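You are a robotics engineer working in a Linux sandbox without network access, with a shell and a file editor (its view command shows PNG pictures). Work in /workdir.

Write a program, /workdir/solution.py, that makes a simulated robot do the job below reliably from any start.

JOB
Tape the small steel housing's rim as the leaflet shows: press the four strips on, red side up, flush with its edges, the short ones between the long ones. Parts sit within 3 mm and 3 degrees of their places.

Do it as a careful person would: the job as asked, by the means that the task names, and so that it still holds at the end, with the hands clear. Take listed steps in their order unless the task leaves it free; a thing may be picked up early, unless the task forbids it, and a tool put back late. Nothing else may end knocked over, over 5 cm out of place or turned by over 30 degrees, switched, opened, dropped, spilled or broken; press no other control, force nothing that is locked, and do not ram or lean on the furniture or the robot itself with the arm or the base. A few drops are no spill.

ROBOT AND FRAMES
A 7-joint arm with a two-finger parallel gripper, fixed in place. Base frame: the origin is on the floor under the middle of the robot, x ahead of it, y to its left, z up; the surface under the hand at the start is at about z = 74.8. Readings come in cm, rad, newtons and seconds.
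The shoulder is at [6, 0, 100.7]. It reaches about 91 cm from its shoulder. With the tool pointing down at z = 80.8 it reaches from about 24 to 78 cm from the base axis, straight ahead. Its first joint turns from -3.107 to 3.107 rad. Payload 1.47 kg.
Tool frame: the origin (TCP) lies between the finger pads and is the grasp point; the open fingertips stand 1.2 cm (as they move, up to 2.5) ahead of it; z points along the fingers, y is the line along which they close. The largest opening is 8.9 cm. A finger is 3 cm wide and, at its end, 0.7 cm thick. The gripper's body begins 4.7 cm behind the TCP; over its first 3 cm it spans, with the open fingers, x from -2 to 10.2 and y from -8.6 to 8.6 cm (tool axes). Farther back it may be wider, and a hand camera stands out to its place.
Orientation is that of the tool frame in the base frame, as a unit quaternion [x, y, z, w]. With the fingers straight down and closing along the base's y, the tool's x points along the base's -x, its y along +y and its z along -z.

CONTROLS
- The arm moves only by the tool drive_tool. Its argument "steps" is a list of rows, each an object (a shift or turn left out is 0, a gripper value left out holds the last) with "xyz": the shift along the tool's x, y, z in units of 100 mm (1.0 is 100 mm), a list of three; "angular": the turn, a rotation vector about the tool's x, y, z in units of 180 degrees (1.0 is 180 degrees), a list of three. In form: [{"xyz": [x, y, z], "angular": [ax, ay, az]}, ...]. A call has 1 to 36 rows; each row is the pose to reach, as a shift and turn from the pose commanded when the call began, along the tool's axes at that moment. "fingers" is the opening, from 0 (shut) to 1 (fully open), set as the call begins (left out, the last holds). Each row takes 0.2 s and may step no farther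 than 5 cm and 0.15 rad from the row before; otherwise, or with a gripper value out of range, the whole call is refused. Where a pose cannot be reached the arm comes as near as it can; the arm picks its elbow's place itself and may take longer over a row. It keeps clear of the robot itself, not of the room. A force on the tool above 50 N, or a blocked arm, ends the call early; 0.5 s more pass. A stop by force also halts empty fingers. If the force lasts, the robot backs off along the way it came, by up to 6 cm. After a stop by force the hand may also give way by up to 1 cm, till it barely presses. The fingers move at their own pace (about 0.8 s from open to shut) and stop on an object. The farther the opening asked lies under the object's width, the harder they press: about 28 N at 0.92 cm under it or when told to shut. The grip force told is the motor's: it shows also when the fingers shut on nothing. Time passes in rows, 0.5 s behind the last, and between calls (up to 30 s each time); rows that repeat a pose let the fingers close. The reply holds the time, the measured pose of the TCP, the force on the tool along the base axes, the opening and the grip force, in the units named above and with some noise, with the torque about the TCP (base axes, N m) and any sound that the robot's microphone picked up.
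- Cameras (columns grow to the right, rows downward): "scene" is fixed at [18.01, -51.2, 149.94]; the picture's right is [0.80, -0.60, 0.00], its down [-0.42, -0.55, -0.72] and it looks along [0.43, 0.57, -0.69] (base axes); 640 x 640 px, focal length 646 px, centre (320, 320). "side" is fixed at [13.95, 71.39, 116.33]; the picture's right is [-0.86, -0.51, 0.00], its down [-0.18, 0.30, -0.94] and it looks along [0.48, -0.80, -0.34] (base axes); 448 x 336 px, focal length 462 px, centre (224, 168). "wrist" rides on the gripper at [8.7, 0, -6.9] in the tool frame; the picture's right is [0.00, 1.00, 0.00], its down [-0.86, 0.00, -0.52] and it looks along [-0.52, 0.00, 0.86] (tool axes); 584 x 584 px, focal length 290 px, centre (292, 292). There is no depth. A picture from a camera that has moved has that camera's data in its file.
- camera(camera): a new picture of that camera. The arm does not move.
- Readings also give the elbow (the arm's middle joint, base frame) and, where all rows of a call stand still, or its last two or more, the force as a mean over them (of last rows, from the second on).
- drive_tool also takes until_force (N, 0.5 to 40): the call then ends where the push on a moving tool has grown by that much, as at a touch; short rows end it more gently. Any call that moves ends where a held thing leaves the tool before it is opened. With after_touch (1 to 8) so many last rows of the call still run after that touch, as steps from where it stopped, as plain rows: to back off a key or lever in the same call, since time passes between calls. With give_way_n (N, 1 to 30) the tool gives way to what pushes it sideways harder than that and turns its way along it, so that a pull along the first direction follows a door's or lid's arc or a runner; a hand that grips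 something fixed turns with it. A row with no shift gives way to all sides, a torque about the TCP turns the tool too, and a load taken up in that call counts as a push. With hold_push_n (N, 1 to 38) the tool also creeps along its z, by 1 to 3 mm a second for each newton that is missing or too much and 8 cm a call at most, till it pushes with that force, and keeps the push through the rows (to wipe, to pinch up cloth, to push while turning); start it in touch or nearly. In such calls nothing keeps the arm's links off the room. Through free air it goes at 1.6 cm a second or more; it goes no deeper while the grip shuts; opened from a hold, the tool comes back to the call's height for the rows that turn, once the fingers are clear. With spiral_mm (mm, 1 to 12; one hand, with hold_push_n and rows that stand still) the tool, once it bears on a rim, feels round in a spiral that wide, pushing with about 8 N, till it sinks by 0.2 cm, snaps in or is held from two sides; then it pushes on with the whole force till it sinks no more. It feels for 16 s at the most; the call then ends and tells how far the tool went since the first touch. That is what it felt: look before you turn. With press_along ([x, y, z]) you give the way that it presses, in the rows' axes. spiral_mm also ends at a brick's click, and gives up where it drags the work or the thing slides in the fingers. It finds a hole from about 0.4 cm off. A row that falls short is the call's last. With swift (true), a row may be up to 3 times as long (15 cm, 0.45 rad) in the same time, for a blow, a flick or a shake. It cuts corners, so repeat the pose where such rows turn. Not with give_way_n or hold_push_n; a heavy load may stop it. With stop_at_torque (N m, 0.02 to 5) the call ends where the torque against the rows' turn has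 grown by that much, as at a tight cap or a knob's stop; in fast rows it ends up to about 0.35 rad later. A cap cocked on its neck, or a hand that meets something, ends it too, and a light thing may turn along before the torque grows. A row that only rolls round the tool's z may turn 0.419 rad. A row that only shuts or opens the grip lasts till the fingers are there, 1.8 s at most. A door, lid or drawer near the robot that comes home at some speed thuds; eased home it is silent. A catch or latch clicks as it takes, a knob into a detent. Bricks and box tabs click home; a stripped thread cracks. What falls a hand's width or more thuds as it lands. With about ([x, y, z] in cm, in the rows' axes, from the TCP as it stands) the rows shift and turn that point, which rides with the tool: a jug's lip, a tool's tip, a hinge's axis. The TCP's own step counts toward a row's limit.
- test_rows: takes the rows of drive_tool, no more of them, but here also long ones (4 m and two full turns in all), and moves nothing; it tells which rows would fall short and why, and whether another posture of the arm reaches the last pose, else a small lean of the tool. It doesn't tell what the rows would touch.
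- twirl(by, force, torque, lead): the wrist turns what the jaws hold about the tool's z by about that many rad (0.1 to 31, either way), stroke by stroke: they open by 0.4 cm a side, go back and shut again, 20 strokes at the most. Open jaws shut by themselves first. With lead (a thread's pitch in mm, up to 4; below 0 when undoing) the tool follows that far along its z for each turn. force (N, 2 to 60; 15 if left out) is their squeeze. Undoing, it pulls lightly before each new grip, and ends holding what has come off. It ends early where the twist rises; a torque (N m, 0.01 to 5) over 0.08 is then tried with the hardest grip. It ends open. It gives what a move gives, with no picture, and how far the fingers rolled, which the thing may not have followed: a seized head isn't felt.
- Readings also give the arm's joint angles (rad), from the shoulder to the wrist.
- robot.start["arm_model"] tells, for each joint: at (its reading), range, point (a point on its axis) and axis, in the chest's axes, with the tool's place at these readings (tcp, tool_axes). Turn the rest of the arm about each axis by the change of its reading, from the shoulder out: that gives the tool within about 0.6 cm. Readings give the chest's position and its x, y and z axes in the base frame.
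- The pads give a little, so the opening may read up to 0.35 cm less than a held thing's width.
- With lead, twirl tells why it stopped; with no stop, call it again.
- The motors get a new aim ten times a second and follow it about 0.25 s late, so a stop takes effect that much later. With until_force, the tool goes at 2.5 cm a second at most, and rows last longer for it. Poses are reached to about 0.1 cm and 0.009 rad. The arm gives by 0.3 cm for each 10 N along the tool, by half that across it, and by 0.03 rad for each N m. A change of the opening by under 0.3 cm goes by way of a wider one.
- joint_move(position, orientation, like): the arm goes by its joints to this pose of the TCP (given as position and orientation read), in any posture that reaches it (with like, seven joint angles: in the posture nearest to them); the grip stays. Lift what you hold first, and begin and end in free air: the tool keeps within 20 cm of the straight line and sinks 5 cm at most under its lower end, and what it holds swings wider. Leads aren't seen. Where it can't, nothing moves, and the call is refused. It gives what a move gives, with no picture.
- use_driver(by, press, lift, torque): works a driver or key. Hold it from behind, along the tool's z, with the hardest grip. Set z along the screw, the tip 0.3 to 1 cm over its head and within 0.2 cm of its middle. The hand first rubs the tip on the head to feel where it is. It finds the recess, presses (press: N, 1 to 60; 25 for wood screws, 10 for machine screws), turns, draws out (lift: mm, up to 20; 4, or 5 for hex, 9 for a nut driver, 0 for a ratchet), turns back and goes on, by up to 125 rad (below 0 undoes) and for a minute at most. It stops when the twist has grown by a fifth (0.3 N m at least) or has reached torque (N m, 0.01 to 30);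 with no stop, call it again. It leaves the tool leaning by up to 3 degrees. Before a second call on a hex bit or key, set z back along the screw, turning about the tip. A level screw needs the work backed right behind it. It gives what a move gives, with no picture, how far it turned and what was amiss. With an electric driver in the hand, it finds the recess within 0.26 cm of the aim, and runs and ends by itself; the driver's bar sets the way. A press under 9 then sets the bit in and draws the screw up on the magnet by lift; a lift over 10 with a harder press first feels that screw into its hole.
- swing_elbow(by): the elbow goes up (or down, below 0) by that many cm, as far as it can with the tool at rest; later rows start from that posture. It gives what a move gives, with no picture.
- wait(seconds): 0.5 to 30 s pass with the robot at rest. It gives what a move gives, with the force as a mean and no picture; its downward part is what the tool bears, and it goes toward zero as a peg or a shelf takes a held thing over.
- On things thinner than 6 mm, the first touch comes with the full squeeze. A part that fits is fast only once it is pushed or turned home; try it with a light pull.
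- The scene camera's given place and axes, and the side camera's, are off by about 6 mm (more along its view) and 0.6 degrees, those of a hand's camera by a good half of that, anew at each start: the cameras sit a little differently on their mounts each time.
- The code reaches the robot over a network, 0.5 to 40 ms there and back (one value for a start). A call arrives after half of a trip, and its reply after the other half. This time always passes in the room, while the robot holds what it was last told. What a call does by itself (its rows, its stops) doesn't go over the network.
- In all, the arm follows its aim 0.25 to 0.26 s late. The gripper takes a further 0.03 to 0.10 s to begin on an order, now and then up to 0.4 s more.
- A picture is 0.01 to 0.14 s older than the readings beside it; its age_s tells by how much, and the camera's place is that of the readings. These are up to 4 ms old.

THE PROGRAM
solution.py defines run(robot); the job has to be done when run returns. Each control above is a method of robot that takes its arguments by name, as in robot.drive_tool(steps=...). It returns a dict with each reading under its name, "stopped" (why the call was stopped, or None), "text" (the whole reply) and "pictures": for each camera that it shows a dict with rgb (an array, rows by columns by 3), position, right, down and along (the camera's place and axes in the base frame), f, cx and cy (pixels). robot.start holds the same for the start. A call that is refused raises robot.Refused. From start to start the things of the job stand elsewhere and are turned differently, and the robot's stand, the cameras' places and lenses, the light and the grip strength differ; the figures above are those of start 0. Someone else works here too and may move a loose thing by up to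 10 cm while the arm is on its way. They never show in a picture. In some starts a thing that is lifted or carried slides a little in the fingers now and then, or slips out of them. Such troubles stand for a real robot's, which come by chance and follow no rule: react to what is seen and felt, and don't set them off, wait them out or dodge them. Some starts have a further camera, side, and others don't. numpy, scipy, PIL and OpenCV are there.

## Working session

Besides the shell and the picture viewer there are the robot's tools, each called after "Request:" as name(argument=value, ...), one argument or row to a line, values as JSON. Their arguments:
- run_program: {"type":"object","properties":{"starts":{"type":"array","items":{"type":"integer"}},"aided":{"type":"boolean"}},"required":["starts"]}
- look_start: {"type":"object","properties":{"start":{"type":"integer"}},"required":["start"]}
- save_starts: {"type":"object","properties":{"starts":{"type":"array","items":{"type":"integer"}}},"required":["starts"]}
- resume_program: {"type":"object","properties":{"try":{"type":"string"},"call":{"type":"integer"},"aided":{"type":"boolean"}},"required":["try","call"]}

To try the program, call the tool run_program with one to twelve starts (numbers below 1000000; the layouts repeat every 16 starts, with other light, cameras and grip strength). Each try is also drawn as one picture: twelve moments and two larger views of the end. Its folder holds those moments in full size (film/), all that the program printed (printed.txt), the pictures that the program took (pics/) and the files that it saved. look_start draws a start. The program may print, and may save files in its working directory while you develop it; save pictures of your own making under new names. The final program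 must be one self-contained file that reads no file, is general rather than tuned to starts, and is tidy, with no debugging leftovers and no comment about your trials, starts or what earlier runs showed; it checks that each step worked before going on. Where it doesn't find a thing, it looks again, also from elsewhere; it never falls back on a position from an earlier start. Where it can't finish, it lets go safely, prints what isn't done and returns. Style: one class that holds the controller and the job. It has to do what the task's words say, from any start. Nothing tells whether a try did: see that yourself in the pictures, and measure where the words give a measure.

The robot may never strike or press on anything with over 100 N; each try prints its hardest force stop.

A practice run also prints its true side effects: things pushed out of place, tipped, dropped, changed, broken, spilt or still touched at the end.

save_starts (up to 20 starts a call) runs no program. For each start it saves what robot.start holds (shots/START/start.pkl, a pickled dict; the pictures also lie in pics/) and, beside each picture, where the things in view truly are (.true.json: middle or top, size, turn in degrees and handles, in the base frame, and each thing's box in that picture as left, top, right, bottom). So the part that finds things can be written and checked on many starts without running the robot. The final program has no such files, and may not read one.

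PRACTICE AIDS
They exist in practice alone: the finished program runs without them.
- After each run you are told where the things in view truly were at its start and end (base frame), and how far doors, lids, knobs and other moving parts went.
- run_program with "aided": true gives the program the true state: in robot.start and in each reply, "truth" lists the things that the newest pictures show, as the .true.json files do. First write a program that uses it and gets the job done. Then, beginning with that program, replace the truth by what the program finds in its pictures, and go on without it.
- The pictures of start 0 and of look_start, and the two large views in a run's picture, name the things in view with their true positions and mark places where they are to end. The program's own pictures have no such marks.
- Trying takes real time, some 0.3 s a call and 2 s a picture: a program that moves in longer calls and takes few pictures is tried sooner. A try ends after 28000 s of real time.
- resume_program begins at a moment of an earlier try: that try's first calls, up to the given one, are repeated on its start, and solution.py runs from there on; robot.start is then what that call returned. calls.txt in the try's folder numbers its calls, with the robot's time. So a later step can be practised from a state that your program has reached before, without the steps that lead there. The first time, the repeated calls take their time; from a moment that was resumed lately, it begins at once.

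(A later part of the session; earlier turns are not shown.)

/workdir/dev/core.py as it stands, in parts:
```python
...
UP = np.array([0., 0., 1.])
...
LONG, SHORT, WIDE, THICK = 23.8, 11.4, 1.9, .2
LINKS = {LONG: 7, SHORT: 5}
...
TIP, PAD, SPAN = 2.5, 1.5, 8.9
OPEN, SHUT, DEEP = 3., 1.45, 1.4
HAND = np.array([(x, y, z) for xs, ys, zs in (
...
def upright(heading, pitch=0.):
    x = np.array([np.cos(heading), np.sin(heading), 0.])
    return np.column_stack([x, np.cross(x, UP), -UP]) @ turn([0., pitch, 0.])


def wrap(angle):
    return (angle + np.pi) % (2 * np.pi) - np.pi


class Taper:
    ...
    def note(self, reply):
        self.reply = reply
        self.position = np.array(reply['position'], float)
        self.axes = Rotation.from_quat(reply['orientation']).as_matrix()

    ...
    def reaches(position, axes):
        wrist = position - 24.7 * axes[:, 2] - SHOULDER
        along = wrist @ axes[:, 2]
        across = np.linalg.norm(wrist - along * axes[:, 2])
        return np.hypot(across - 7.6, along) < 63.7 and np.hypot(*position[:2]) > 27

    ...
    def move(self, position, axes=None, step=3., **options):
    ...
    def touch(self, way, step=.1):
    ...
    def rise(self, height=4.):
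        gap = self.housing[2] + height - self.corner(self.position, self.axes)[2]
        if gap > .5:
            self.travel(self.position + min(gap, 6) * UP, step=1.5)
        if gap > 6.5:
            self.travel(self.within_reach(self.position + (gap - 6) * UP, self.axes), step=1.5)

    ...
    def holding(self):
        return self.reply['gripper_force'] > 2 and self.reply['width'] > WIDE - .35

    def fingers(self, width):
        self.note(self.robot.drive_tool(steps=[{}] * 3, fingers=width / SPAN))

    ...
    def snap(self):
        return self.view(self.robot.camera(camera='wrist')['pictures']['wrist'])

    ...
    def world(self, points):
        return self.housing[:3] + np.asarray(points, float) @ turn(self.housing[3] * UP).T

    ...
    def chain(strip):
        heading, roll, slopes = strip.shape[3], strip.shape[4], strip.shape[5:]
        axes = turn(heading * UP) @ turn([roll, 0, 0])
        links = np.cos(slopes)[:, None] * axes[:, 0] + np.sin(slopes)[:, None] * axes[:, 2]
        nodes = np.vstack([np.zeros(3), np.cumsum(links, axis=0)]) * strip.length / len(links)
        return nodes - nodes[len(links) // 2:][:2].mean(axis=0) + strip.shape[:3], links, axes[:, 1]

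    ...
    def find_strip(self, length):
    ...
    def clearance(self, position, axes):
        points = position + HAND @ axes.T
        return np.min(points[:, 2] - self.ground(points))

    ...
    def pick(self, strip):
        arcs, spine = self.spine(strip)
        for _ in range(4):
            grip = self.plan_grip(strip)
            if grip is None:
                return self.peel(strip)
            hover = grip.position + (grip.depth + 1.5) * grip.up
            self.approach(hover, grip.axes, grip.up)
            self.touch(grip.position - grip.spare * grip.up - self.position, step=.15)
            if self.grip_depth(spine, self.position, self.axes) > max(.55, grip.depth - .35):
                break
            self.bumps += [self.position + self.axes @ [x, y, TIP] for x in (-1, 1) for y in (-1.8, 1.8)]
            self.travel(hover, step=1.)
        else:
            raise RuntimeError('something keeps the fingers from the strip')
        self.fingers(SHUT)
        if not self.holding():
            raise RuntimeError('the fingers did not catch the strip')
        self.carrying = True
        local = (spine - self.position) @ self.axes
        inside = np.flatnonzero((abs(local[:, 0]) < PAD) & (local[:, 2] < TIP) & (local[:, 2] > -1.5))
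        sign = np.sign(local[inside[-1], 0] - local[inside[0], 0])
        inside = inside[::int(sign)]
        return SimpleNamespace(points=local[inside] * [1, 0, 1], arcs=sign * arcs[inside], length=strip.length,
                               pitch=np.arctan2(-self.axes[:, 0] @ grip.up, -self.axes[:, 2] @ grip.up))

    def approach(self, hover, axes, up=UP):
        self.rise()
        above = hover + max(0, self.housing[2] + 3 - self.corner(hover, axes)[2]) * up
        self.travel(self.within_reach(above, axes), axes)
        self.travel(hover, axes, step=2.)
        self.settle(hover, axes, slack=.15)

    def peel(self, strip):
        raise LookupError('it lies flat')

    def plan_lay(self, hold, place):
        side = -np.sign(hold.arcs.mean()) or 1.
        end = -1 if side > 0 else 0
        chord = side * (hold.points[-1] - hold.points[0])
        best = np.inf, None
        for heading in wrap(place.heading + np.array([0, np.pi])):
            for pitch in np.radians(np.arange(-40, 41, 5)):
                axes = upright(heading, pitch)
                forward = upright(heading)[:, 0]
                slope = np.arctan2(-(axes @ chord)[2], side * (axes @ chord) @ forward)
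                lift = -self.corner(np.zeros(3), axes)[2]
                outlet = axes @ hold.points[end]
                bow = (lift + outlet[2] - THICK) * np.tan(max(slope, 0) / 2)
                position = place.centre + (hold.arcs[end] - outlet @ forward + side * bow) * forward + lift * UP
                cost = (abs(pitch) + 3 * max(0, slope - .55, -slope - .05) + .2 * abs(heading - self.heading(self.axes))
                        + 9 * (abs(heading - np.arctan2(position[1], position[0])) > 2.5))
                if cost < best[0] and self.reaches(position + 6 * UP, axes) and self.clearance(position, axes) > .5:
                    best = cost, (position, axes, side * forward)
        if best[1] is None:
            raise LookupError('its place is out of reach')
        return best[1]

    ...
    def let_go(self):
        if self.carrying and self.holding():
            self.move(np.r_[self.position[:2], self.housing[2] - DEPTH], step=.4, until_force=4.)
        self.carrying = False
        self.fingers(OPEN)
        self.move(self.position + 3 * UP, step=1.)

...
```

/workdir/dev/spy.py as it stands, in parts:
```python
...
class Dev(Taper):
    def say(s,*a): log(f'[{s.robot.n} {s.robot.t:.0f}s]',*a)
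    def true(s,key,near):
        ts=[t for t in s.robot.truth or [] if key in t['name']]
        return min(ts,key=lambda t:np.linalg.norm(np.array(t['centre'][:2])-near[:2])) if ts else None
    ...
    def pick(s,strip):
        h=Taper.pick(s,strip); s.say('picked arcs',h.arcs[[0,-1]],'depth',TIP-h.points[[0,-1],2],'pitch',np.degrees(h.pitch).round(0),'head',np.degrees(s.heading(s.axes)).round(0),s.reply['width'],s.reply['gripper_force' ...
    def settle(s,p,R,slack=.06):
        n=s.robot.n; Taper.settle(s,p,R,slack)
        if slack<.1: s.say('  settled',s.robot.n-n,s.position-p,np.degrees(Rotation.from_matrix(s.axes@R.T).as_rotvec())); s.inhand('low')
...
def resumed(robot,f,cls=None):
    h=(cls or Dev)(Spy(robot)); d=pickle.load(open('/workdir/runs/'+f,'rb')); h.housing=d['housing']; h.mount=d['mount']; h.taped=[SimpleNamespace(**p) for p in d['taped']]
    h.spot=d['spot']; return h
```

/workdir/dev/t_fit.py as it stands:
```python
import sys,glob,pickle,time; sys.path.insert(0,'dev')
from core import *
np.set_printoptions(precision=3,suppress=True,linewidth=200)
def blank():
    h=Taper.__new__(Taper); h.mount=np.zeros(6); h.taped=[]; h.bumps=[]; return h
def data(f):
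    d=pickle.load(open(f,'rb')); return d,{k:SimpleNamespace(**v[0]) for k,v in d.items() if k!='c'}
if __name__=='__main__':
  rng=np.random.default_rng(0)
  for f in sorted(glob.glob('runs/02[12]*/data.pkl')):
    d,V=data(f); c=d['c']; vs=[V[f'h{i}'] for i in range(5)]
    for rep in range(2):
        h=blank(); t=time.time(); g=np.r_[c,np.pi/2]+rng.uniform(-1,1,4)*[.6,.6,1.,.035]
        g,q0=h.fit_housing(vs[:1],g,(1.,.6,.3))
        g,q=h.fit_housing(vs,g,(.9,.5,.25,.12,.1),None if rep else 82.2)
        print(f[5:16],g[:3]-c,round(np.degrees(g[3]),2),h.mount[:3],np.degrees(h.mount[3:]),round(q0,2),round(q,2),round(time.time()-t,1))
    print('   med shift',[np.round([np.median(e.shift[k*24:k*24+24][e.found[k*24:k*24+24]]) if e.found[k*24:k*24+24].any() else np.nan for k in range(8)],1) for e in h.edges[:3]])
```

```bash
cd /workdir; python - <<'EOF'
import re
s=open('dev/core.py').read()
old=s[s.index("        self.fingers(SHUT)\n        if not self.holding():\n            raise RuntimeError('the fingers did not catch"):s.index("    def approach(")]
new='''        self.shut()
        local = (spine - self.position) @ self.axes
        inside = np.flatnonzero((abs(local[:, 0]) < PAD) & (local[:, 2] < TIP) & (local[:, 2] > -1.5))
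        sign = np.sign(local[inside[-1], 0] - local[inside[0], 0])
        inside = inside[::int(sign)]
        return SimpleNamespace(points=local[inside] * [1, 0, 1], arcs=sign * arcs[inside], length=strip.length, droop=.55)

    def shut(self):
        self.fingers(SHUT)
        if not self.holding():
            raise RuntimeError('the fingers did not catch the strip')
        self.carrying = True

'''
s=s.replace(old,new)
old=s[s.index("    def peel(self, strip):"):s.index("    def plan_lay(")]
new='''    def plan_peel(self, strip):
        nodes, links, _ = self.chain(strip)
        middle = nodes[len(links) // 2:][:2].mean(axis=0)
        bearing = np.arctan2(middle[1], middle[0])
        best = np.inf, None
        for end, inward in ((nodes[1] - .8 * links[0], links[0]), (nodes[-2] + .8 * links[-1], -links[-1])):
            for heading in wrap(strip.shape[3] + np.array([0, np.pi])):
                for pitch in (-NIP, NIP):
                    axes = upright(heading, pitch)
                    offset = self.corner(np.zeros(3), axes) + THICK * UP
                    room = min(self.clearance(point - offset, axes) for point in (end, middle))
                    cost = (2 * abs(inward[2]) + max(0, 1.5 - room) + .1 * abs(heading - self.heading(self.axes))
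                            + 9 * (abs(heading - bearing) > 2.5) + .2 * (inward @ axes[:, 2] > 0))
                    if cost < best[0] and room > .2 and all(
                            self.reaches(point - offset + 8 * UP, axes) for point in (end, middle)):
                        inward = inward * [1, 1, 0] / np.hypot(*inward[:2])
                        best = cost, (end - offset, middle - offset, axes, inward)
        if best[1] is None:
            raise LookupError('it lies where the fingers cannot get at it')
        return best[1]

    def nip(self, position, axes):
        self.travel(position + .8 * UP, axes)
        self.settle(position + .8 * UP, axes, slack=.11)
        corner = self.local(self.corner(position, axes))
        if corner[2] > -.6:
            self.touch(-(corner[2] + .9) * UP)
        elif not self.touch(-2 * UP, step=.15):
            raise RuntimeError('the strip does not lie where it was seen')
        self.move(self.position + .04 * UP)
        self.shut()

    def peel(self, strip):
        end, middle, axes, inward = self.plan_peel(strip)
        self.approach(end + 2 * UP, axes)
        self.nip(end, axes)
        start = self.position
        self.travel(start + .42 * strip.length * (UP + .3 * inward), axes, step=.4)
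        self.travel(start + .1 * UP - .3 * inward, axes, step=.6)
        self.carrying = False
        self.fingers(OPEN)
        self.travel(self.position + .9 * UP)
        self.nip(middle - .3 * inward, axes)
        forward = upright(self.heading(axes))[:, 0]
        arcs = np.array([-.3, .3]) + (self.position - middle + .3 * inward) @ forward
        points = self.corner(np.zeros(3), axes) + THICK * UP + np.array([[-.3], [.3]]) * forward
        hold = SimpleNamespace(points=points @ axes, arcs=arcs, length=strip.length, droop=0.)
        self.travel(self.position + .15 * strip.length * (UP + .3 * inward), axes, step=.3)
        return hold

'''
s=s.replace(old,new)
s=s.replace("3 * max(0, slope - .55, -slope - .05)","3 * max(0, slope - hold.droop, -slope - .05 * (hold.droop > 0))")
s=s.replace("OPEN, SHUT, DEEP = 3., 1.45, 1.4","OPEN, SHUT, DEEP, NIP = 3., 1.45, 1.4, np.radians(15)")
open('dev/core.py','w').write(s)
s=open('dev/spy.py').read()
s=s.replace(",'pitch',np.degrees(h.pitch).round(0)","")
s=s.replace("    def settle(s,p","""    def nip(s,p,R):
        try: Taper.nip(s,p,R)
        finally: s.say('  nip',s.local(s.corner(s.position,s.axes)),s.reply['width'],s.reply['gripper_force'])
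    def settle(s,p""")
open('dev/spy.py','w').write(s)
EOF
cat > dev/e25.py <<'EOF'
class X(Dev):
    def st(s,tag):
        s.snap(); t=s.true('strip',s.position); s.say(tag,s.corner(s.position,s.axes),t['centre'],t['yaw'],t['tilt'],t['foot_top_z'],'w',s.reply['width'],s.reply['gripper_force'])
    def travel(s,p,R=None,step=3.):
        try: Dev.travel(s,p,R,step)
        finally:
            if s.carrying and step in (.3,.4,.6): s.st(f'   {step}')
def run(robot):
    h=resumed(robot,FILE,X); h.fingers(OPEN); h.hints[L].append((h.world(SPOT),h.heading(h.axes),32.))
    for k in range(4):
      try:
        strip=h.find_strip(L); hold=h.pick(strip); p=h.position.copy(); h.travel(p+6*UP,step=1.5); h.st('up')
        h.fingers(OPEN); h.carrying=False; h.note(robot.wait(seconds=5))
      except Exception as e: h.say(repr(e)); h.let_go()
EOF
cat dev/core.py dev/spy.py dev/e25.py > solution.py; cat >> solution.py <<'EOF'
FILE='025_start7/f_045.pkl'; L=LONG; SPOT=[-18,-16,-8]
EOF
```

```text
(no output)
```

Request:
resume_program(
  try="025_start7",
  call=37,
  aided=true,
)

```text
start 7: the program ran to its end; ended at 191 s after 71 calls; force stops 0; side effects: none; picture: runs/036_start7/film.png
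truly, at the start (base frame, cm): long foam tape strip middle [58.9, 20.1, 77.7], turned -90.0 degrees; long foam tape strip middle [64.9, 18.5, 77.7], turned -90.0 degrees; short foam tape strip middle [58.8, -32.5, 78.1], turned -91.0 degrees; short foam tape strip middle [64.8, -32.9, 78.1], turned -88.0 degrees; small steel housing middle [57.3, -9.7, 78.7], turned -90.0 degrees; taping leaflet middle [89.0, -17.2, 87.3], turned -93.0 degrees
truly, at the end (base frame, cm): long foam tape strip middle [41.2, 10.4, 74.9], turned -83.0 degrees; long foam tape strip middle [65.1, 16.5, 77.1], turned -90.0 degrees; short foam tape strip middle [58.8, -32.5, 78.1], turned -91.0 degrees; short foam tape strip middle [64.8, -32.9, 78.1], turned -88.0 degrees; small steel housing middle [57.3, -9.7, 78.7], turned -90.0 degrees; taping leaflet middle [89.0, -17.2, 87.3], turned -93.0 degrees
```

```bash
cd /workdir; cat runs/036_start7/log.txt | cut -c1-150
```

```text
[7 76s] find at [-18. -16.  -8.] [(23.8, 1.0, 0.48), (23.8, 1.0, 0.48)]
[13 83s] find at [-28.38   7.4   -4.46] [(23.8, 1.0, 1.0)]
[13 83s] strip [-28.15   7.56  -7.  ] [ 90.  -0. -26. -34. -33.  -7.  18.  37.  32.]
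[18 96s] picked arcs [-3.8 -0.6] depth [1.69 0.43] head 90.0 1.87 10.8
[20 98s] up [64.9  18.17 80.81] [64.9, 18.4, 80.0] -90.0 7 [76.6, 83.3] w 1.87 10.5
[28 112s] find at [-28.24   7.56  -4.51] [(23.8, 1.0, 1.0)]
[28 112s] strip [-27.72   7.59  -6.87] [ 90.  -0. -18. -23. -33. -14.  13.  37.  38.]
[33 124s] picked arcs [-3.   0.2] depth [1.62 0.45] head 90.0 1.88 10.3
[35 126s] up [65.02 18.43 80.88] [65.0, 18.0, 80.4] -90.0 14 [77.1, 83.8] w 1.88 10.9
[43 140s] find at [-27.72   7.59  -4.64] [(23.8, 1.0, 1.0)]
[43 140s] strip [-26.73   7.75  -6.56] [ 90.   0.   7.   0. -31. -26.   1.  32.  48.]
[48 153s] picked arcs [-2.1  1.2] depth [1.73 0.26] head 90.0 1.89 10.2
[50 154s] up [65.11 18.34 80.78] [65.2, 18.5, 78.8] -90.0 26 [75.1, 82.5] w 1.89 10.3
[58 168s] find at [-26.64   7.76  -5.17] [(23.8, 1.0, 1.0)]
[58 168s] strip [-26.69   7.74  -6.53] [ 90.   0.   9.   1. -31. -26.   0.  32.  48.]
[64 182s] picked arcs [-2.1  1.2] depth [1.77 0.3 ] head 90.0 1.86 10.7
[66 184s] up [65.14 15.25 80.91] [65.2, 18.4, 78.8] -90.0 26 [75.1, 82.6] w 1.86 10.3
```

```bash
cd /workdir; cat dev/t_find.py; python dev/t_find.py runs/036_start7/f_007.pkl
```

```text
import sys; sys.path.insert(0,'dev')
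from t_fit import *
from t_strip import overlay
def load(f):
    d=pickle.load(open(f,'rb')); h=blank(); h.housing=d['housing']; h.mount=d['mount']; h.taped=[SimpleNamespace(**p) for p in d['taped']]; h.bumps=[]
    return d,h,[SimpleNamespace(**v) for v in d['views']]
if __name__=='__main__':
  for f in sys.argv[1:]:
    d,h,vs=load(f); t=time.time(); S=h.find_strips(vs,d['spot'])
    print(f,h.local(d['spot']),round(time.time()-t,1))
    for s in S: print('   ',s.length,round(s.match,2),round(s.share,2),*np.array(s.ends)*1,h.local(s.shape[:3]),np.degrees(s.shape[3:]).round(0))
    overlay(h,vs,S,'/tmp/o_'+f.split('/')[-1][:-4]+'.png')
runs/036_start7/f_007.pkl [-18. -16.  -8.] 2.5
    23.8 1.0 0.48 1 0 [-28.173   7.448  -6.792] [ 91.  -1. -25. -33. -34.  -4.  22.  22.  22.]
    23.8 1.0 0.48 1 0 [-28.173   7.45   -6.798] [ 91.  -1. -25. -33. -34.  -4.  22.  22.  22.]
```

View /tmp/o_f_007.png

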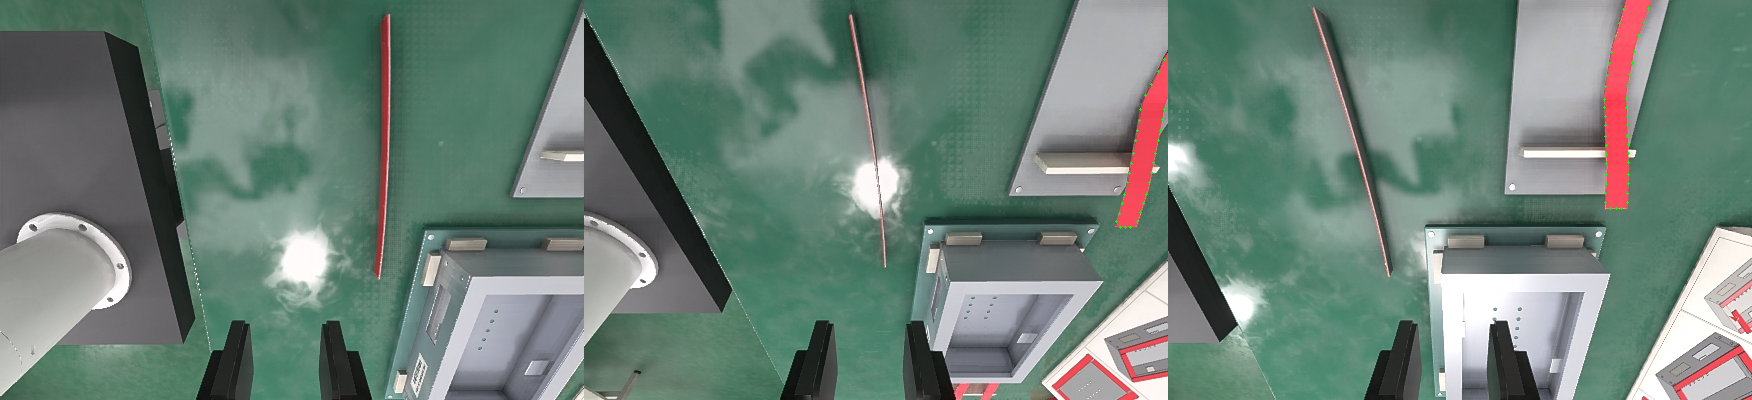

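```bash
cd /workdir; sed -n 30,42p runs/025_start7/calls.txt | cut -c1-160; grep -n "DROP" -A3 runs/025_start7/printed.txt | cut -c1-150 | head; head -3 runs/034_start7/log.txt | cut -c1-200; head -5 runs/034_start7/calls.txt | cut -c1-100;  sed -n 35,42p runs/034_start7/calls.txt | cut -c1-160; python dev/t_find.py runs/025_start7/f_045.pkl
```

```text
30 58.0 s drive_tool
31 59.3 s drive_tool
32 61.1 s drive_tool
33 63.8 s drive_tool
34 63.9 s camera
35 66.4 s drive_tool
36 69.3 s drive_tool
37 69.3 s camera
38 70.7 s drive_tool
39 72.2 s drive_tool
40 73.8 s drive_tool
41 73.8 s camera
42 75.4 s drive_tool
8:[36 69s] DROP at [-12.18 -16.05  14.99] holding False
9-[37 69s]      long  [-17.96 -15.85  -7.98] -90.0 0 [74.0, 74.3]
10-[37 69s]      long  [-28.06   7.55  -4.48] -90.0 7 [74.8, 80.7]
11-[37 69s]      short [22.94  1.45 -4.08] -91.0 0 [77.9, 78.2]
[7 75s] find at [-12.18 -16.05  -5.  ] [(11.4, 1.0, 0.46), (11.4, 1.0, 0.46)]
[13 83s] find at [-27.   2.  -4.] [(23.8, 1.0, 1.0)]
[13 83s] strip [-28.16   7.56  -7.05] [ 90.   0. -27. -34. -33.  -7.  18.  38.  31.]
1 2.2 s drive_tool
2 7.4 s joint_move
3 8.5 s drive_tool
4 8.5 s camera
5 15.2 s drive_tool
35 66.3 s drive_tool
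36 68.9 s drive_tool
37 68.9 s camera
38 70.3 s drive_tool
39 71.8 s drive_tool
40 71.9 s camera
41 73.4 s drive_tool
42 73.5 s camera
runs/025_start7/f_045.pkl [-12.178 -16.052  -5.   ] 1.9
    23.8 1.0 0.85 1 0 [-18.057 -15.784  -8.037] [90.  0. -1.  1. -1. -0.  0.  2. -0.]
```

View /tmp/o_f_045.png

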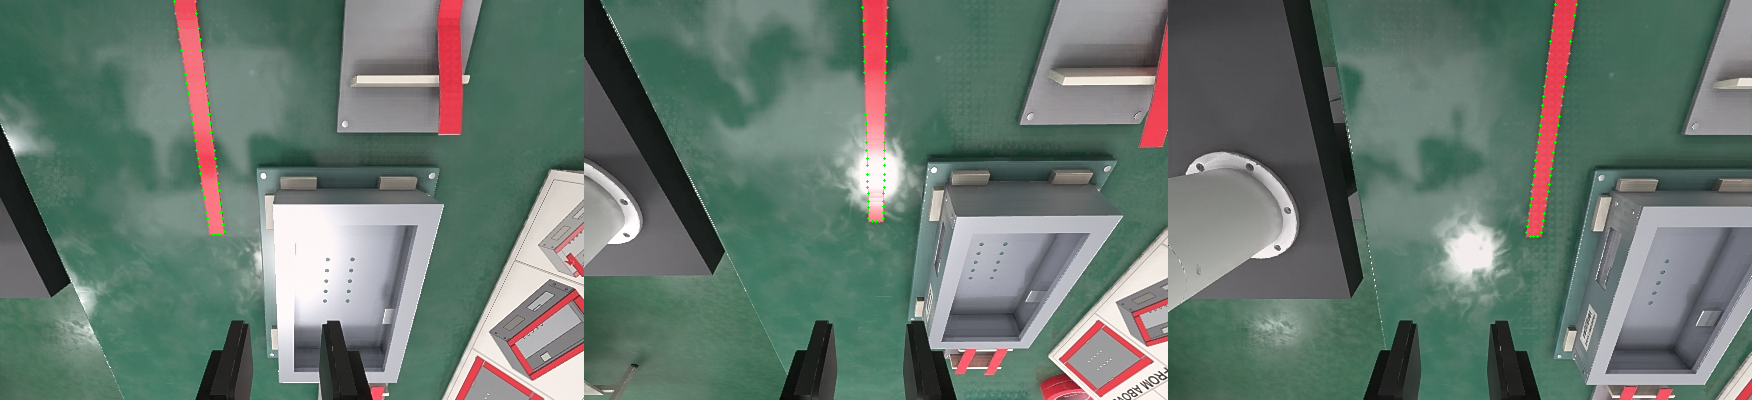

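```bash
cd /workdir; ls -d runs/024_* runs/025_*; for d in runs/024_* runs/025_*; do echo $d $(grep -c DROP $d/printed.txt) $(grep -m1 housing $d/printed.txt | cut -c1-60) $(ls $d/*.pkl | head -1); done
```

```text
runs/024_start9
runs/025_start0
runs/025_start1
runs/025_start10
runs/025_start14
runs/025_start15
runs/025_start2
runs/025_start21
runs/025_start3
runs/025_start4
runs/025_start5
runs/025_start6
runs/025_start7
runs/024_start9 1 [19 38s] housing [ 62.32 -14.63 82.19] -90.08 [0.32 0.18 0. runs/024_start9/f_025.pkl
runs/025_start0 1 [20 40s] housing [57.26 -4.55 82.18] -89.95 [-0.27 -0.34 0. runs/025_start0/f_026.pkl
runs/025_start1 2 [19 37s] housing [62.38 -9.68 82.18] -89.92 [ 0.03 -0.05 0. runs/025_start1/f_025.pkl
runs/025_start10 1 [19 36s] housing [62.27 0.27 82.17] -90.13 [0.2 0.19 0.21] runs/025_start10/f_025.pkl
runs/025_start14 3 [19 38s] housing [62.42 0.28 82.2 ] -89.84 [ 0.06 0.14 -0. runs/025_start14/f_025.pkl
runs/025_start15 0 [19 36s] housing [57.21 0.38 82.17] -90.07 [-0.07 0.13 -0. runs/025_start15/f_025.pkl
runs/025_start2 0 [19 36s] housing [62.22 -9.78 82.19] -90.19 [ 0.12 -0.04 0. runs/025_start2/f_025.pkl
runs/025_start21 1 [19 37s] housing [62.3 -9.56 82.2 ] -90.45 [-0.02 -0.02 -0. runs/025_start21/f_025.pkl
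runs/025_start3 0 [19 36s] housing [62.24 -9.71 82.18] -89.89 [-0.21 0.1 0. runs/025_start3/f_025.pkl
runs/025_start4 0 [19 36s] housing [57.16 0.32 82.16] -89.84 [-0.34 0.16 0. runs/025_start4/f_025.pkl
runs/025_start5 2 [19 38s] housing [62.28 -9.76 82.19] -90.19 [ 0.06 -0.16 -0. runs/025_start5/f_025.pkl
runs/025_start6 0 [19 37s] housing [57.25 -9.77 82.17] -90.0 [-0.23 -0.1 0.5 runs/025_start6/f_025.pkl
runs/025_start7 1 [19 36s] housing [57.35 -9.56 82.18] -90.0 [ 0.24 0.12 -0.3 runs/025_start7/f_025.pkl
```

```bash
cd /workdir; cat > dev/e25.py <<'EOF'
class X(Dev):
    def st(s,tag):
        s.snap(); t=s.true('strip',s.position); s.say(tag,s.corner(s.position,s.axes),t['centre'],t['yaw'],t['tilt'],t['foot_top_z'],'w',s.reply['width'],s.reply['gripper_force'])
    def travel(s,p,R=None,step=3.):
        try: Dev.travel(s,p,R,step)
        finally:
            if s.carrying and step in (.3,.4,.6): s.st(f'   {step}')
def run(robot):
  h=resumed(robot,FILE,X); h.fingers(OPEN)
  for L,u,z in JOBS:
    for k in range(N):
      try:
        strip=h.find_strip(L); hold=h.pick(strip); h.rise(z); h.travel(np.r_[h.world([u,-17,0])[:2],h.position[2]],step=2.); h.st('up')
        h.fingers(OPEN); h.carrying=False; h.hints[L].append((h.world([u,-17,-8]),h.heading(h.axes),12+.8*L))
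      except Exception as e: h.say(repr(e)); h.let_go()
EOF
cat dev/core.py dev/spy.py dev/e25.py > solution.py; cat >> solution.py <<'EOF'
FILE='025_start3/f_025.pkl'; JOBS=[(LONG,-18,9.7),(SHORT,14,4)]; N=4
EOF
```

```text
(no output)
```

Request:
resume_program(
  try="025_start3",
  call=19,
  aided=true,
)

```text
start 3: the program ran to its end; ended at 229 s after 149 calls; force stops 0; side effects: none; picture: runs/037_start3/film.png
truly, at the start (base frame, cm): long foam tape strip middle [63.9, 20.1, 77.7], turned -90.0 degrees; long foam tape strip middle [69.9, 18.5, 77.7], turned -90.0 degrees; short foam tape strip middle [63.8, -32.5, 78.1], turned -91.0 degrees; short foam tape strip middle [69.8, -32.9, 78.1], turned -89.0 degrees; small steel housing middle [62.3, -9.7, 78.7], turned -90.0 degrees
truly, at the end (base frame, cm): long foam tape strip middle [45.1, 6.2, 74.1], turned -90.0 degrees; long foam tape strip middle [69.9, 18.5, 77.7], turned -90.0 degrees; short foam tape strip middle [45.3, -23.8, 74.1], turned -92.0 degrees; short foam tape strip middle [69.8, -32.9, 78.1], turned -89.0 degrees; small steel housing middle [62.3, -9.7, 78.7], turned -90.0 degrees
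```

```bash
cd /workdir; cat runs/037_start3/log.txt | cut -c1-150
```

```text
[7 43s] find at [-27.   2.  -4.] [(23.8, 1.0, 1.0), (23.8, 1.0, 1.0)]
[7 43s] strip [-29.92   1.62  -7.02] [ 90.   0. -31. -37. -18.   7.  33.  35.  27.]
[12 56s] picked arcs [0.6 3.9] depth [0.39 1.72] head 90.0 1.88 14.6
[16 64s] up [45.15  8.29 91.89] [45.1, 8.4, 88.8] -90.0 7 [83.2, 94.4] w 1.88 13.9
[23 69s] find at [-18. -17.  -8.] [(23.8, 1.0, 1.0)]
[23 69s] strip [-15.91 -17.21  -8.01] [90.  0. -1.  1.  0.  0. -1.  0.  0.]
[30 81s]   nip [-25.24 -17.14  -8.15] 1.89 11.1
   !! 31 84.2 stopped in row 16: the held thing left the tool; the commanded pose is [45.06, 14.72, 82.02]
[32 84s]    0.4 [45.06 13.93 79.21] [45.1, 6.2, 74.1] -90.0 0 [74.0, 74.2] w 1.44 0.0
[32 84s] RuntimeError('the strip slipped out of the fingers')
[32 84s] DROP at [-24.46 -17.13  -0.16] holding False
[33 84s]      long  [-15.94 -17.11  -8.08] -90.0 0 [74.0, 74.2]
[33 84s]      long  [-28.19   7.71  -4.48] -90.0 7 [74.8, 80.7]
[33 84s]      short [22.8   1.51 -4.08] -91.0 0 [77.9, 78.2]
[33 84s]      short [23.21  7.51 -4.08] -89.0 0 [77.9, 78.2]
[42 93s] find at [-15.91 -17.21  -8.06] [(23.8, 1.0, 1.0)]
[42 93s] strip [-15.91 -17.23  -8.04] [90.  0.  1. -0. -0.  0.  0.  1. -1.]
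[49 104s]   nip [ -6.58 -17.17  -8.15] 1.9 12.2
   !! 50 107.7 stopped in row 16: the held thing left the tool; the commanded pose is [45.0, -2.51, 81.88]
[51 108s]    0.4 [45.   -1.71 79.08] [45.1, 6.2, 74.1] -90.0 0 [74.0, 74.2] w 1.42 0.1
[51 108s] RuntimeError('the strip slipped out of the fingers')
[51 108s] DROP at [ -7.23 -17.23  -0.3 ] holding False
[52 108s]      long  [-15.94 -17.11  -8.08] -90.0 0 [74.0, 74.2]
[52 108s]      long  [-28.19   7.71  -4.48] -90.0 7 [74.8, 80.7]
[52 108s]      short [22.8   1.51 -4.08] -91.0 0 [77.9, 78.2]
[52 108s]      short [23.21  7.51 -4.08] -89.0 0 [77.9, 78.2]
[61 117s] find at [-15.91 -17.23  -8.03] [(23.8, 1.0, 1.0)]
[61 117s] strip [-15.9  -17.24  -8.08] [90.  0.  0. -0. -0.  0.  0.  0.  1.]
[69 128s]   nip [ -6.57 -17.18  -8.15] 1.85 11.9
   !! 70 131.9 stopped in row 16: the held thing left the tool; the commanded pose is [44.84, -2.41, 81.97]
[71 132s]    0.4 [44.83 -1.62 79.16] [45.1, 6.2, 74.1] -90.0 0 [74.0, 74.2] w 1.41 0.1
[71 132s] RuntimeError('the strip slipped out of the fingers')
[71 132s] DROP at [ -7.33 -17.39  -0.21] holding False
[72 132s]      long  [-15.94 -17.11  -8.08] -90.0 0 [74.0, 74.2]
[72 132s]      long  [-28.19   7.71  -4.48] -90.0 7 [74.8, 80.7]
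[72 132s]      short [22.8   1.51 -4.08] -91.0 0 [77.9, 78.2]
[72 132s]      short [23.21  7.51 -4.08] -89.0 0 [77.9, 78.2]
[81 143s] find at [27.  2. -4.] [(11.4, 1.0, 1.0), (11.4, 1.0, 1.0)]
[81 143s] strip [22.75  1.44 -4.1 ] [89. -0. -1. -0.  1.  1.  1.]
[85 154s] picked arcs [-1.7  1.2] depth [1.26 1.31] head 88.0 1.89 12.8
[89 160s] up [ 45.34 -22.44  86.06] [45.3, -23.8, 87.3] -92.0 0 [87.2, 87.5] w 1.89 13.2
[96 165s] find at [ 14. -17.  -8.] [(11.4, 0.97, 1.0)]
[96 165s] strip [ 14.03 -17.03  -7.82] [88. -0.  3.  1.  1. -3.  1.]
[103 176s]   nip [  9.85 -16.84  -8.05] 1.79 7.6
   !! 104 178.2 stopped in row 9: the held thing left the tool; the commanded pose is  [45.31, -19.58, 79.17]
[105 178s]    0.4 [ 45.29 -20.39  76.37] [45.3, -23.8, 74.1] -92.0 0 [74.0, 74.2] w 1.45 0.1
[105 178s] RuntimeError('the strip slipped out of the fingers')
[105 178s] DROP at [  9.84 -16.95  -3.01] holding False
[106 178s]      long  [-15.94 -17.11  -8.08] -90.0 0 [74.0, 74.2]
[106 178s]      long  [-28.19   7.71  -4.48] -90.0 7 [74.8, 80.7]
[106 178s]      short [ 14.06 -16.97  -8.08] -92.0 0 [74.0, 74.2]
[106 178s]      short [23.21  7.51 -4.08] -89.0 0 [77.9, 78.2]
[116 188s] find at [ 14.03 -17.03  -7.9 ] [(11.4, 0.98, 1.0)]
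[116 188s] strip [ 14.03 -17.05  -8.04] [89.  0.  1. -1.  0.  1.  0.]
[123 199s]   nip [  9.82 -16.84  -8.16] 1.87 10.0
   !! 124 201.1 stopped in row 8: the held thing left the tool; the commanded pose is  [45.26, -19.39, 79.03]
[125 201s]    0.4 [ 45.23 -20.19  76.23] [45.3, -23.8, 74.1] -92.0 0 [74.0, 74.2] w 1.41 0.1
[125 201s] RuntimeError('the strip slipped out of the fingers')
[125 201s] DROP at [  9.65 -17.    -3.15] holding False
[126 201s]      long  [-15.94 -17.11  -8.08] -90.0 0 [74.0, 74.2]
[126 201s]      long  [-28.19   7.71  -4.48] -90.0 7 [74.8, 80.7]
[126 201s]      short [ 14.06 -16.97  -8.08] -92.0 0 [74.0, 74.2]
[126 201s]      short [23.21  7.51 -4.08] -89.0 0 [77.9, 78.2]
[136 211s] find at [ 14.03 -17.05  -8.03] [(11.4, 1.0, 1.0)]
[136 211s] strip [ 14.01 -17.03  -8.  ] [89.  0.  1. -0.  0.  1. -0.]
[144 224s]   nip [  9.79 -16.85  -8.09] 1.88 9.9
   !! 145 225.7 stopped in row 8: the held thing left the tool; the commanded pose is  [45.25, -19.44, 79.03]
[146 226s]    0.4 [ 45.23 -20.24  76.23] [45.3, -23.8, 74.1] -92.0 0 [74.0, 74.2] w 1.43 0.0
[146 226s] RuntimeError('the strip slipped out of the fingers')
[146 226s] DROP at [  9.7  -17.01  -3.15] holding False
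[147 226s]      long  [-15.94 -17.11  -8.08] -90.0 0 [74.0, 74.2]
[147 226s]      long  [-28.19   7.71  -4.48] -90.0 7 [74.8, 80.7]
[147 226s]      short [ 14.06 -16.97  -8.08] -92.0 0 [74.0, 74.2]
[147 226s]      short [23.21  7.51 -4.08] -89.0 0 [77.9, 78.2]
```

```bash
cd /workdir; grep -A12 -- "--- 3[01] " runs/037_start3/replies.txt | cut -c1-250 | grep -v "joint\|chest\|elbow" | head -30; sed -n 40,44p runs/037_start3/calls.txt
```

```text
--- 30 drive_tool {'steps': [{}, {}, {}], 'fingers': 0.16292134831460672}
time_s: 80.6
position: [45.05, 16.29, 76.84]
orientation: [0.699, 0.703, 0.093, -0.094]
force: [-0.1, 0.0, 0.0]
mean force: [0.24, 0.14, 0.14]
moment: [-0.05, -0.02, -0.01]
width: 1.89
gripper_force: 11.1
--
--- 31 drive_tool {'steps': [{'xyz': [-0.001014799119727773, -5.447474693461618e-05, -0.038638972527289275], 'angular': [-1.5854041323924105e-05, -4.005120745798525e-05
time_s: 84.2
position: [45.06, 14.72, 82.02]
orientation: [0.699, 0.703, 0.093, -0.094]
force: [-0.2, 0.4, 0.1]
moment: [-0.04, -0.01, 0.01]
width: 1.44
gripper_force: 0.0
40 67.9 s camera
41 69.4 s drive_tool
42 69.4 s camera
43 72.4 s drive_tool
44 74.2 s drive_tool
```

```bash
cd /workdir; cat > dev/e26.py <<'EOF'
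class X(Dev):
    def st(s,tag):
        s.snap(); t=s.true('strip',s.position); s.say(tag,s.corner(s.position,s.axes),t['centre'],t['yaw'],t['tilt'],t['foot_top_z'],'w',s.reply['width'],s.reply['gripper_force'])
def run(robot):
  h=resumed(robot,FILE,X); h.fingers(OPEN); h.hints[L].append((h.world([-16,-17,-8]),h.heading(h.axes),31.))
  strip=h.find_strip(L); end,middle,axes,inward=h.plan_peel(strip); h.approach(end+2*UP,axes)
  for step,slope in ((.1,.3),(.1,.5),(.4,.5)):
      h.nip(end,axes); p=h.position.copy()
      for z in (.15,.3,.45,.6,.9,1.2,1.6,2,2.5,3,4,5):
          h.move(p+z*(UP+slope*inward),axes,step=step); h.say(z,h.position-p,h.reply['force'],h.reply['width'],h.reply['gripper_force'])
          if not h.holding(): break
      h.st('end'); h.carrying=False; h.fingers(OPEN); h.move(h.position+UP)
EOF
cat dev/core.py dev/spy.py dev/e26.py > solution.py; cat >> solution.py <<'EOF'
FILE='025_start3/f_025.pkl'; L=LONG
EOF
```

```text
(no output)
```

Request:
resume_program(
  try="037_start3",
  call=42,
  aided=true,
)

```text
start 3: the program ran to its end; ended at 156 s after 68 calls; force stops 0; side effects: none; picture: runs/038_start3/film.png
truly, at the start (base frame, cm): long foam tape strip middle [63.9, 20.1, 77.7], turned -90.0 degrees; long foam tape strip middle [69.9, 18.5, 77.7], turned -90.0 degrees; short foam tape strip middle [63.8, -32.5, 78.1], turned -91.0 degrees; short foam tape strip middle [69.8, -32.9, 78.1], turned -89.0 degrees; small steel housing middle [62.3, -9.7, 78.7], turned -90.0 degrees
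truly, at the end (base frame, cm): long foam tape strip middle [44.9, 6.1, 74.1], turned -87.0 degrees; long foam tape strip middle [69.9, 18.5, 77.7], turned -90.0 degrees; short foam tape strip middle [63.8, -32.5, 78.1], turned -91.0 degrees; short foam tape strip middle [69.8, -32.9, 78.1], turned -89.0 degrees; small steel housing middle [62.3, -9.7, 78.7], turned -90.0 degrees; taping leaflet middle [87.4, 0.0, 87.3], turned -86.0 degrees
```

```bash
cd /workdir; cat runs/038_start3/log.txt | cut -c1-150
```

```text
[7 75s] find at [-16. -17.  -8.] [(23.8, 1.0, 1.0)]
[7 75s] strip [-15.92 -17.23  -7.94] [90.  0.  1.  1.  0.  0. -1.  0.  1.]
[15 86s]   nip [-25.25 -17.17  -8.14] 1.88 10.9
[16 88s] 0.15 [0.02 0.02 0.13] [0.7, -0.2, -0.7] 1.88 10.8
[17 89s] 0.3 [0.04 0.   0.3 ] [0.8, 1.7, 0.8] 1.88 10.7
[18 90s] 0.45 [ 0.03 -0.04  0.54] [1.4, 5.3, 1.3] 1.88 11.2
[19 91s] 0.6 [ 0.02 -0.05  0.68] [2.7, 6.8, 1.4] 1.88 10.3
[20 93s] 0.9 [ 0.05 -0.25  0.91] [0.8, 6.7, 2.8] 1.88 11.3
[21 94s] 1.2 [ 0.07 -0.56  1.26] [2.6, 4.1, 2.3] 1.88 10.2
[22 96s] 1.6 [ 0.03 -0.68  1.48] [4.2, 0.3, 0.1] 1.88 10.4
[23 98s] 2 [-0.14 -0.53  1.91] [1.7, 0.5, 0.0] 1.88 10.6
[24 100s] 2.5 [-0.11 -0.74  2.47] [2.2, -0.2, -0.1] 1.88 10.7
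[25 102s] 3 [-0.09 -0.91  3.  ] [-0.1, -0.1, -0.1] 1.88 10.0
[26 105s] 4 [ 0.08 -1.24  3.99] [-0.9, -1.1, -0.4] 1.88 11.0
[27 108s] 5 [-0.03 -1.52  5.04] [-0.2, -0.2, -0.2] 1.88 10.6
[28 108s] end [44.98 13.95 79.09] [45.0, 5.2, 76.8] -90.0 27 [74.0, 79.6] w 1.88 10.6
[35 117s]   nip [-25.18 -17.21  -8.12] 1.89 11.6
[36 118s] 0.15 [0.   0.01 0.12] [4.4, 2.5, -1.4] 1.89 11.4
[37 119s] 0.3 [0.01 0.01 0.27] [2.6, 3.9, 0.0] 1.89 11.6
[38 120s] 0.45 [-0.01 -0.02  0.48] [3.9, 7.6, 0.1] 1.89 10.9
[39 122s] 0.6 [ 0.02 -0.2   0.77] [3.3, 10.2, 2.0] 1.89 11.3
[40 123s] 0.9 [ 0.03 -0.46  1.03] [2.5, 9.8, 4.1] 1.89 11.9
[41 124s] 1.2 [ 0.02 -0.62  1.23] [3.4, 8.4, 3.7] 1.89 11.5
[42 126s] 1.6 [ 0.04 -0.87  1.55] [4.0, 7.1, 5.1] 1.89 11.6
[43 128s] 2 [ 0.01 -1.27  1.93] [4.2, 2.0, 2.3] 1.89 10.9
[44 130s] 2.5 [ 0.04 -1.45  2.28] [5.6, -0.3, -0.4] 1.89 11.3
   !! 45 131.9 stopped in row 8: the held thing left the tool; the commanded pose is  [44.71, 14.75, 79.67]
[45 132s] 3 [-0.27 -1.49  2.81] [0.0, -0.3, 1.5] 1.42 0.0
[46 132s] end [44.69 13.93 76.87] [44.9, 6.1, 74.1] -87.0 0 [74.0, 74.3] w 1.42 0.0
[53 141s]   nip [-25.16 -17.73  -8.13] 1.89 12.0
[54 142s] 0.15 [-0.03 -0.01  0.01] [-6.9, 0.5, 0.1] 1.89 11.8
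[55 143s] 0.3 [-0.05 -0.02  0.23] [-7.0, 1.5, 0.1] 1.89 11.1
[56 144s] 0.45 [-0.02 -0.03  0.47] [-9.5, 3.2, 1.2] 1.89 11.1
[57 144s] 0.6 [-0.05 -0.11  0.71] [-9.1, 8.6, 2.4] 1.89 11.6
[58 145s] 0.9 [-0.01 -0.39  1.  ] [-10.4, 8.8, 5.2] 1.89 11.2
[59 146s] 1.2 [-0.02 -0.63  1.3 ] [-10.2, 8.1, 6.5] 1.89 12.0
[60 147s] 1.6 [ 0.02 -0.87  1.49] [-10.0, 5.9, 6.1] 1.89 12.0
[61 148s] 2 [ 0.02 -1.33  1.91] [-8.5, 3.2, 3.5] 1.89 12.4
[62 149s] 2.5 [ 0.04 -1.42  2.31] [-7.5, -0.3, -1.3] 1.89 12.0
[63 150s] 3 [ 0.05 -1.5   2.99] [-6.6, -0.6, -0.6] 1.89 12.2
[64 152s] 4 [ 0.07 -2.11  3.92] [-6.9, -1.8, -2.4] 1.89 11.6
[65 153s] 5 [ 0.05 -2.48  5.  ] [-4.3, -3.4, -3.8] 1.89 11.0
[66 153s] end [44.54 12.95 79.05] [44.9, 4.9, 76.7] -87.0 0 [74.0, 79.3] w 1.89 11.0
```

```bash
cd /workdir; cat > dev/e26.py <<'EOF'
class X(Dev):
    def st(s,tag):
        s.snap(); t=s.true('strip',s.position); s.say(tag,s.corner(s.position,s.axes),t['centre'],t['yaw'],t['tilt'],t['foot_top_z'],'w',s.reply['width'],s.reply['gripper_force'])
    def nip(s,position,axes,ask):
        s.travel(position + .8 * UP, axes); s.settle(position + .8 * UP, axes, slack=.11); s.touch(-2 * UP, step=.15)
        p=s.position.copy(); R=s.axes
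        s.say('touch',s.corner(s.position,s.axes),s.reply['force'])
        s.note(s.robot.drive_tool(steps=[{}]*6,fingers=ask/SPAN,give_way_n=1.))
        s.say('shut',s.position-p,np.degrees(Rotation.from_matrix(s.axes@R.T).as_rotvec()),s.reply.get('mean force'),s.reply['force'],s.reply['width'],s.reply['gripper_force'])
    def path(s,p,axes,inward,l,hs):
        o=[]
        for z in hs:
            x=z*z/(3.2*l) if z<.56*l else .35*z-.098*l
            s.move(p+z*UP+x*inward,axes,step=.2); o.append([round(z,1)]+s.reply['force'])
            if not s.holding(): s.say('LOST'); break
        s.say('  ',o)
def run(robot):
  h=resumed(robot,FILE,X); h.fingers(OPEN); h.hints[L].append((h.world([-16,-17,-8]),h.heading(h.axes),31.))
  for ask in (1.45,1.0):
      strip=h.find_strip(L); end,middle,axes,inward=h.plan_peel(strip); h.approach(end+2*UP,axes); l=L/LINKS[L]
      h.nip(end,axes,ask); p=h.position.copy(); R=h.axes
      hs=np.array([.05,.1,.2,.3,.45,.6,.8,1])*.27*L
      h.path(p,R,inward,l,hs); h.st('top'); h.path(p,R,inward,l,np.r_[hs[-2::-2],.1]); h.st('back')
      h.fingers(OPEN); h.move(h.position+.8*UP)
      h.nip(middle,axes,ask); p=h.position.copy(); R=h.axes
      h.path(p,R,inward,l,hs); h.st('top'); h.travel(h.position+10*UP,step=1.5); h.st('up'); h.fingers(OPEN)
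EOF
cat dev/core.py dev/spy.py dev/e26.py > solution.py; cat >> solution.py <<'EOF'
FILE='025_start3/f_025.pkl'; L=LONG
EOF
```

```text
(no output)
```

Request:
resume_program(
  try="037_start3",
  call=42,
  aided=true,
)

```text
start 3: the program ran to its end; ended at 160 s after 73 calls; force stops 1, the hardest at 50 N; side effects: none; picture: runs/039_start3/film.png
truly, at the start (base frame, cm): long foam tape strip middle [63.9, 20.1, 77.7], turned -90.0 degrees; long foam tape strip middle [69.9, 18.5, 77.7], turned -90.0 degrees; short foam tape strip middle [63.8, -32.5, 78.1], turned -91.0 degrees; short foam tape strip middle [69.8, -32.9, 78.1], turned -89.0 degrees; small steel housing middle [62.3, -9.7, 78.7], turned -90.0 degrees
truly, at the end (base frame, cm): long foam tape strip middle [45.1, 6.2, 74.1], turned -90.0 degrees; long foam tape strip middle [69.9, 18.5, 77.7], turned -90.0 degrees; short foam tape strip middle [63.8, -32.5, 78.1], turned -91.0 degrees; short foam tape strip middle [69.8, -32.9, 78.1], turned -89.0 degrees; small steel housing middle [62.3, -9.7, 78.7], turned -90.0 degrees; taping leaflet middle [87.4, 0.0, 87.3], turned -86.0 degrees
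```

```bash
cd /workdir; cat runs/039_start3/log.txt | cut -c1-250 | sed 's/np.float64//g'
```

```text
[7 75s] find at [-16. -17.  -8.] [(23.8, 1.0, 1.0)]
[7 75s] strip [-15.92 -17.22  -7.93] [90. -0.  0.  1.  1. -0. -1.  0.  1.]
[12 83s] touch [44.98 -3.19 73.99] [-0.1, 0.8, 0.6]
[13 85s] shut [0.06 0.   0.03] [ 0.08 -0.08  0.01] [1.07, -0.32, 0.13] [1.7, 0.5, -0.1] 1.88 10.3
   !! 20 95.6 stopped in row 5: the held thing left the tool; the commanded pose is  [45.03, -2.98, 81.32]
[20 96s] LOST
[20 96s]    [[(0.3), -0.1, 0.3, -0.5], [(0.6), -0.4, 1.6, -1.9], [(1.3), -0.2, 2.6, -0.2], [(1.9), -0.7, 1.3, -0.2], [(2.9), 2.6, 1.6, -0.7], [(3.9), 2.6, 3.7, -3.1], [(5.1), 0.7, 
[21 96s] top [45.03 -2.18 78.52] [45.1, 6.2, 74.1] -90.0 0 [74.0, 74.2] w 1.44 0.1
[22 97s] LOST
[22 97s]    [[(5.1), -0.3, -0.2, 0.4]]
[23 97s] back [45.12 -1.67 79.23] [45.1, 6.2, 74.1] -90.0 0 [74.0, 74.2] w 1.44 0.0
[28 104s] touch [44.96  6.22 74.  ] [-0.2, -0.2, -0.1]
[29 106s] shut [ 0.12 -0.01  0.06] [-0.08 -0.08  0.01] [1.44, 0.0, 0.44] [0.6, -1.2, -0.4] 1.87 11.6
   !! 31 108.6 stopped in row 5: the held thing left the tool; the commanded pose is  [45.07, 5.46, 77.67]
[31 109s] LOST
[31 109s]    [[(0.3), 3.4, 0.9, -8.0], [(0.6), -0.7, 0.3, 0.5]]
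[32 109s] top [45.07  6.26 74.87] [45.1, 6.2, 74.1] -90.0 0 [74.0, 74.2] w 1.47 0.1
[34 111s] up [45.16  6.29 84.92] [45.1, 6.2, 74.1] -90.0 0 [74.0, 74.2] w 1.47 0.1
[42 118s] find at [-15.92 -17.22  -7.98] [(23.8, 1.0, 1.0)]
[42 118s] strip [-15.95 -17.24  -8.01] [90. -0.  1.  0. -1.  0. -0.  1. -1.]
[47 127s] touch [44.99 15.52 74.02] [0.0, -0.6, 0.6]
[48 129s] shut [0.06 0.02 0.01] [0. 0. 0.] [-0.14, -0.47, 0.69] [0.8, 0.0, -0.5] 1.9 25.1
   !! 55 139.7 stopped in row 8: the held thing left the tool; the commanded pose is  [44.92, 15.28, 81.87]
[55 140s] LOST
[55 140s]    [[(0.3), -0.4, -0.5, -2.3], [(0.6), 1.1, -1.7, -1.8], [(1.3), 1.1, -3.0, -1.2], [(1.9), 3.6, -2.6, -1.7], [(2.9), 0.8, -1.4, -0.8], [(3.9), 4.0, -3.4, -2.7], [(5.1), 0
[56 140s] top [44.93 14.46 79.07] [45.1, 6.2, 74.1] -90.0 0 [74.0, 74.2] w 0.91 0.0
[57 141s] LOST
[57 141s]    [[(5.1), 0.1, 0.8, 0.6]]
[58 141s] back [45.09 14.02 79.15] [45.1, 6.2, 74.1] -90.0 0 [74.0, 74.2] w 0.91 0.0
[64 149s] touch [45.05  6.22 74.  ] [-0.1, 0.3, 0.9]
[65 151s] shut [-0.01 -0.01  0.03] [0. 0. 0.] [-0.4, 0.13, 0.5] [0.3, 0.4, 0.4] 1.85 23.5
   !! 68 154.4 stopped in row 2: the force on the tool passed its limit at 50 N (the  [45.06, 7.02, 76.92]
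   !! 69 156.2 stopped in row 7: the held thing left the tool; the commanded pose is  [45.13, 6.81, 78.09]
[69 156s] LOST
[69 156s]    [[(0.3), 5.0, -1.4, -10.3], [(0.6), 9.0, 1.7, -22.1], [(1.3), 0.6, -0.6, -0.7], [(1.9), 0.6, 0.4, 0.5]]
[70 156s] top [45.15  6.02 75.28] [45.1, 6.2, 74.1] -90.0 0 [74.0, 74.2] w 1.02 0.0
[72 158s] up [45.27  6.08 85.31] [45.1, 6.2, 74.1] -90.0 0 [74.0, 74.2] w 1.02 0.1
```

```bash
cd /workdir; python - <<'EOF'
s=open('dev/e26.py').read()
s=s[:s.index('    def path(')]+'''    def path(s,p,axes,inward,l,hs):
        o=[]
        for z in hs:
            x=z*z/(3.2*l) if z<.56*l else .35*z-.098*l
            s.move(p+z*UP+x*inward,axes,step=.2); f=np.array(s.reply['force']); o.append(f'{z:.1f}:{f@inward:.0f},{-f[2]:.0f},{f[0]:.0f}')
            if not s.holding(): s.say('LOST'); break
            if np.hypot(*f[1:])>6:
                w=[]
                for k in range(4): s.note(s.robot.wait(seconds=1.)); w.append(round(float(np.hypot(*s.reply['force'][1:])),1))
                o.append(str(w))
        s.say('  ',' '.join(o))
def run(robot):
  h=resumed(robot,FILE,X); h.fingers(OPEN); h.hints[L].append((h.world([-16,-17,-8]),h.heading(h.axes),31.))
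  for ask in (1.1,1.1):
      strip=h.find_strip(L); end,middle,axes,inward=h.plan_peel(strip); h.approach(end+2*UP,axes); l=L/LINKS[L]
      h.nip(end,axes,ask); p=h.position.copy(); R=h.axes
      h.path(p,R,inward,l,np.arange(.2,11,.2)); h.st('top'); h.fingers(OPEN)
'''
open('dev/e27.py','w').write(s)
EOF
cat dev/core.py dev/spy.py dev/e27.py > solution.py; cat >> solution.py <<'EOF'
FILE='025_start3/f_025.pkl'; L=LONG
EOF
```

```text
(no output)
```

Request:
resume_program(
  try="037_start3",
  call=42,
  aided=true,
)

```text
start 3: the program ran to its end; ended at 218 s after 138 calls; force stops 0; side effects: none; picture: runs/040_start3/film.png
truly, at the start (base frame, cm): long foam tape strip middle [63.9, 20.1, 77.7], turned -90.0 degrees; long foam tape strip middle [69.9, 18.5, 77.7], turned -90.0 degrees; short foam tape strip middle [63.8, -32.5, 78.1], turned -91.0 degrees; short foam tape strip middle [69.8, -32.9, 78.1], turned -89.0 degrees; small steel housing middle [62.3, -9.7, 78.7], turned -90.0 degrees
truly, at the end (base frame, cm): long foam tape strip middle [44.9, 6.2, 74.2], turned -90.0 degrees; long foam tape strip middle [69.9, 18.5, 77.7], turned -90.0 degrees; short foam tape strip middle [63.8, -32.5, 78.1], turned -91.0 degrees; short foam tape strip middle [69.8, -32.9, 78.1], turned -89.0 degrees; small steel housing middle [62.3, -9.7, 78.7], turned -90.0 degrees; taping leaflet middle [87.4, 0.0, 87.3], turned -86.0 degrees
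```

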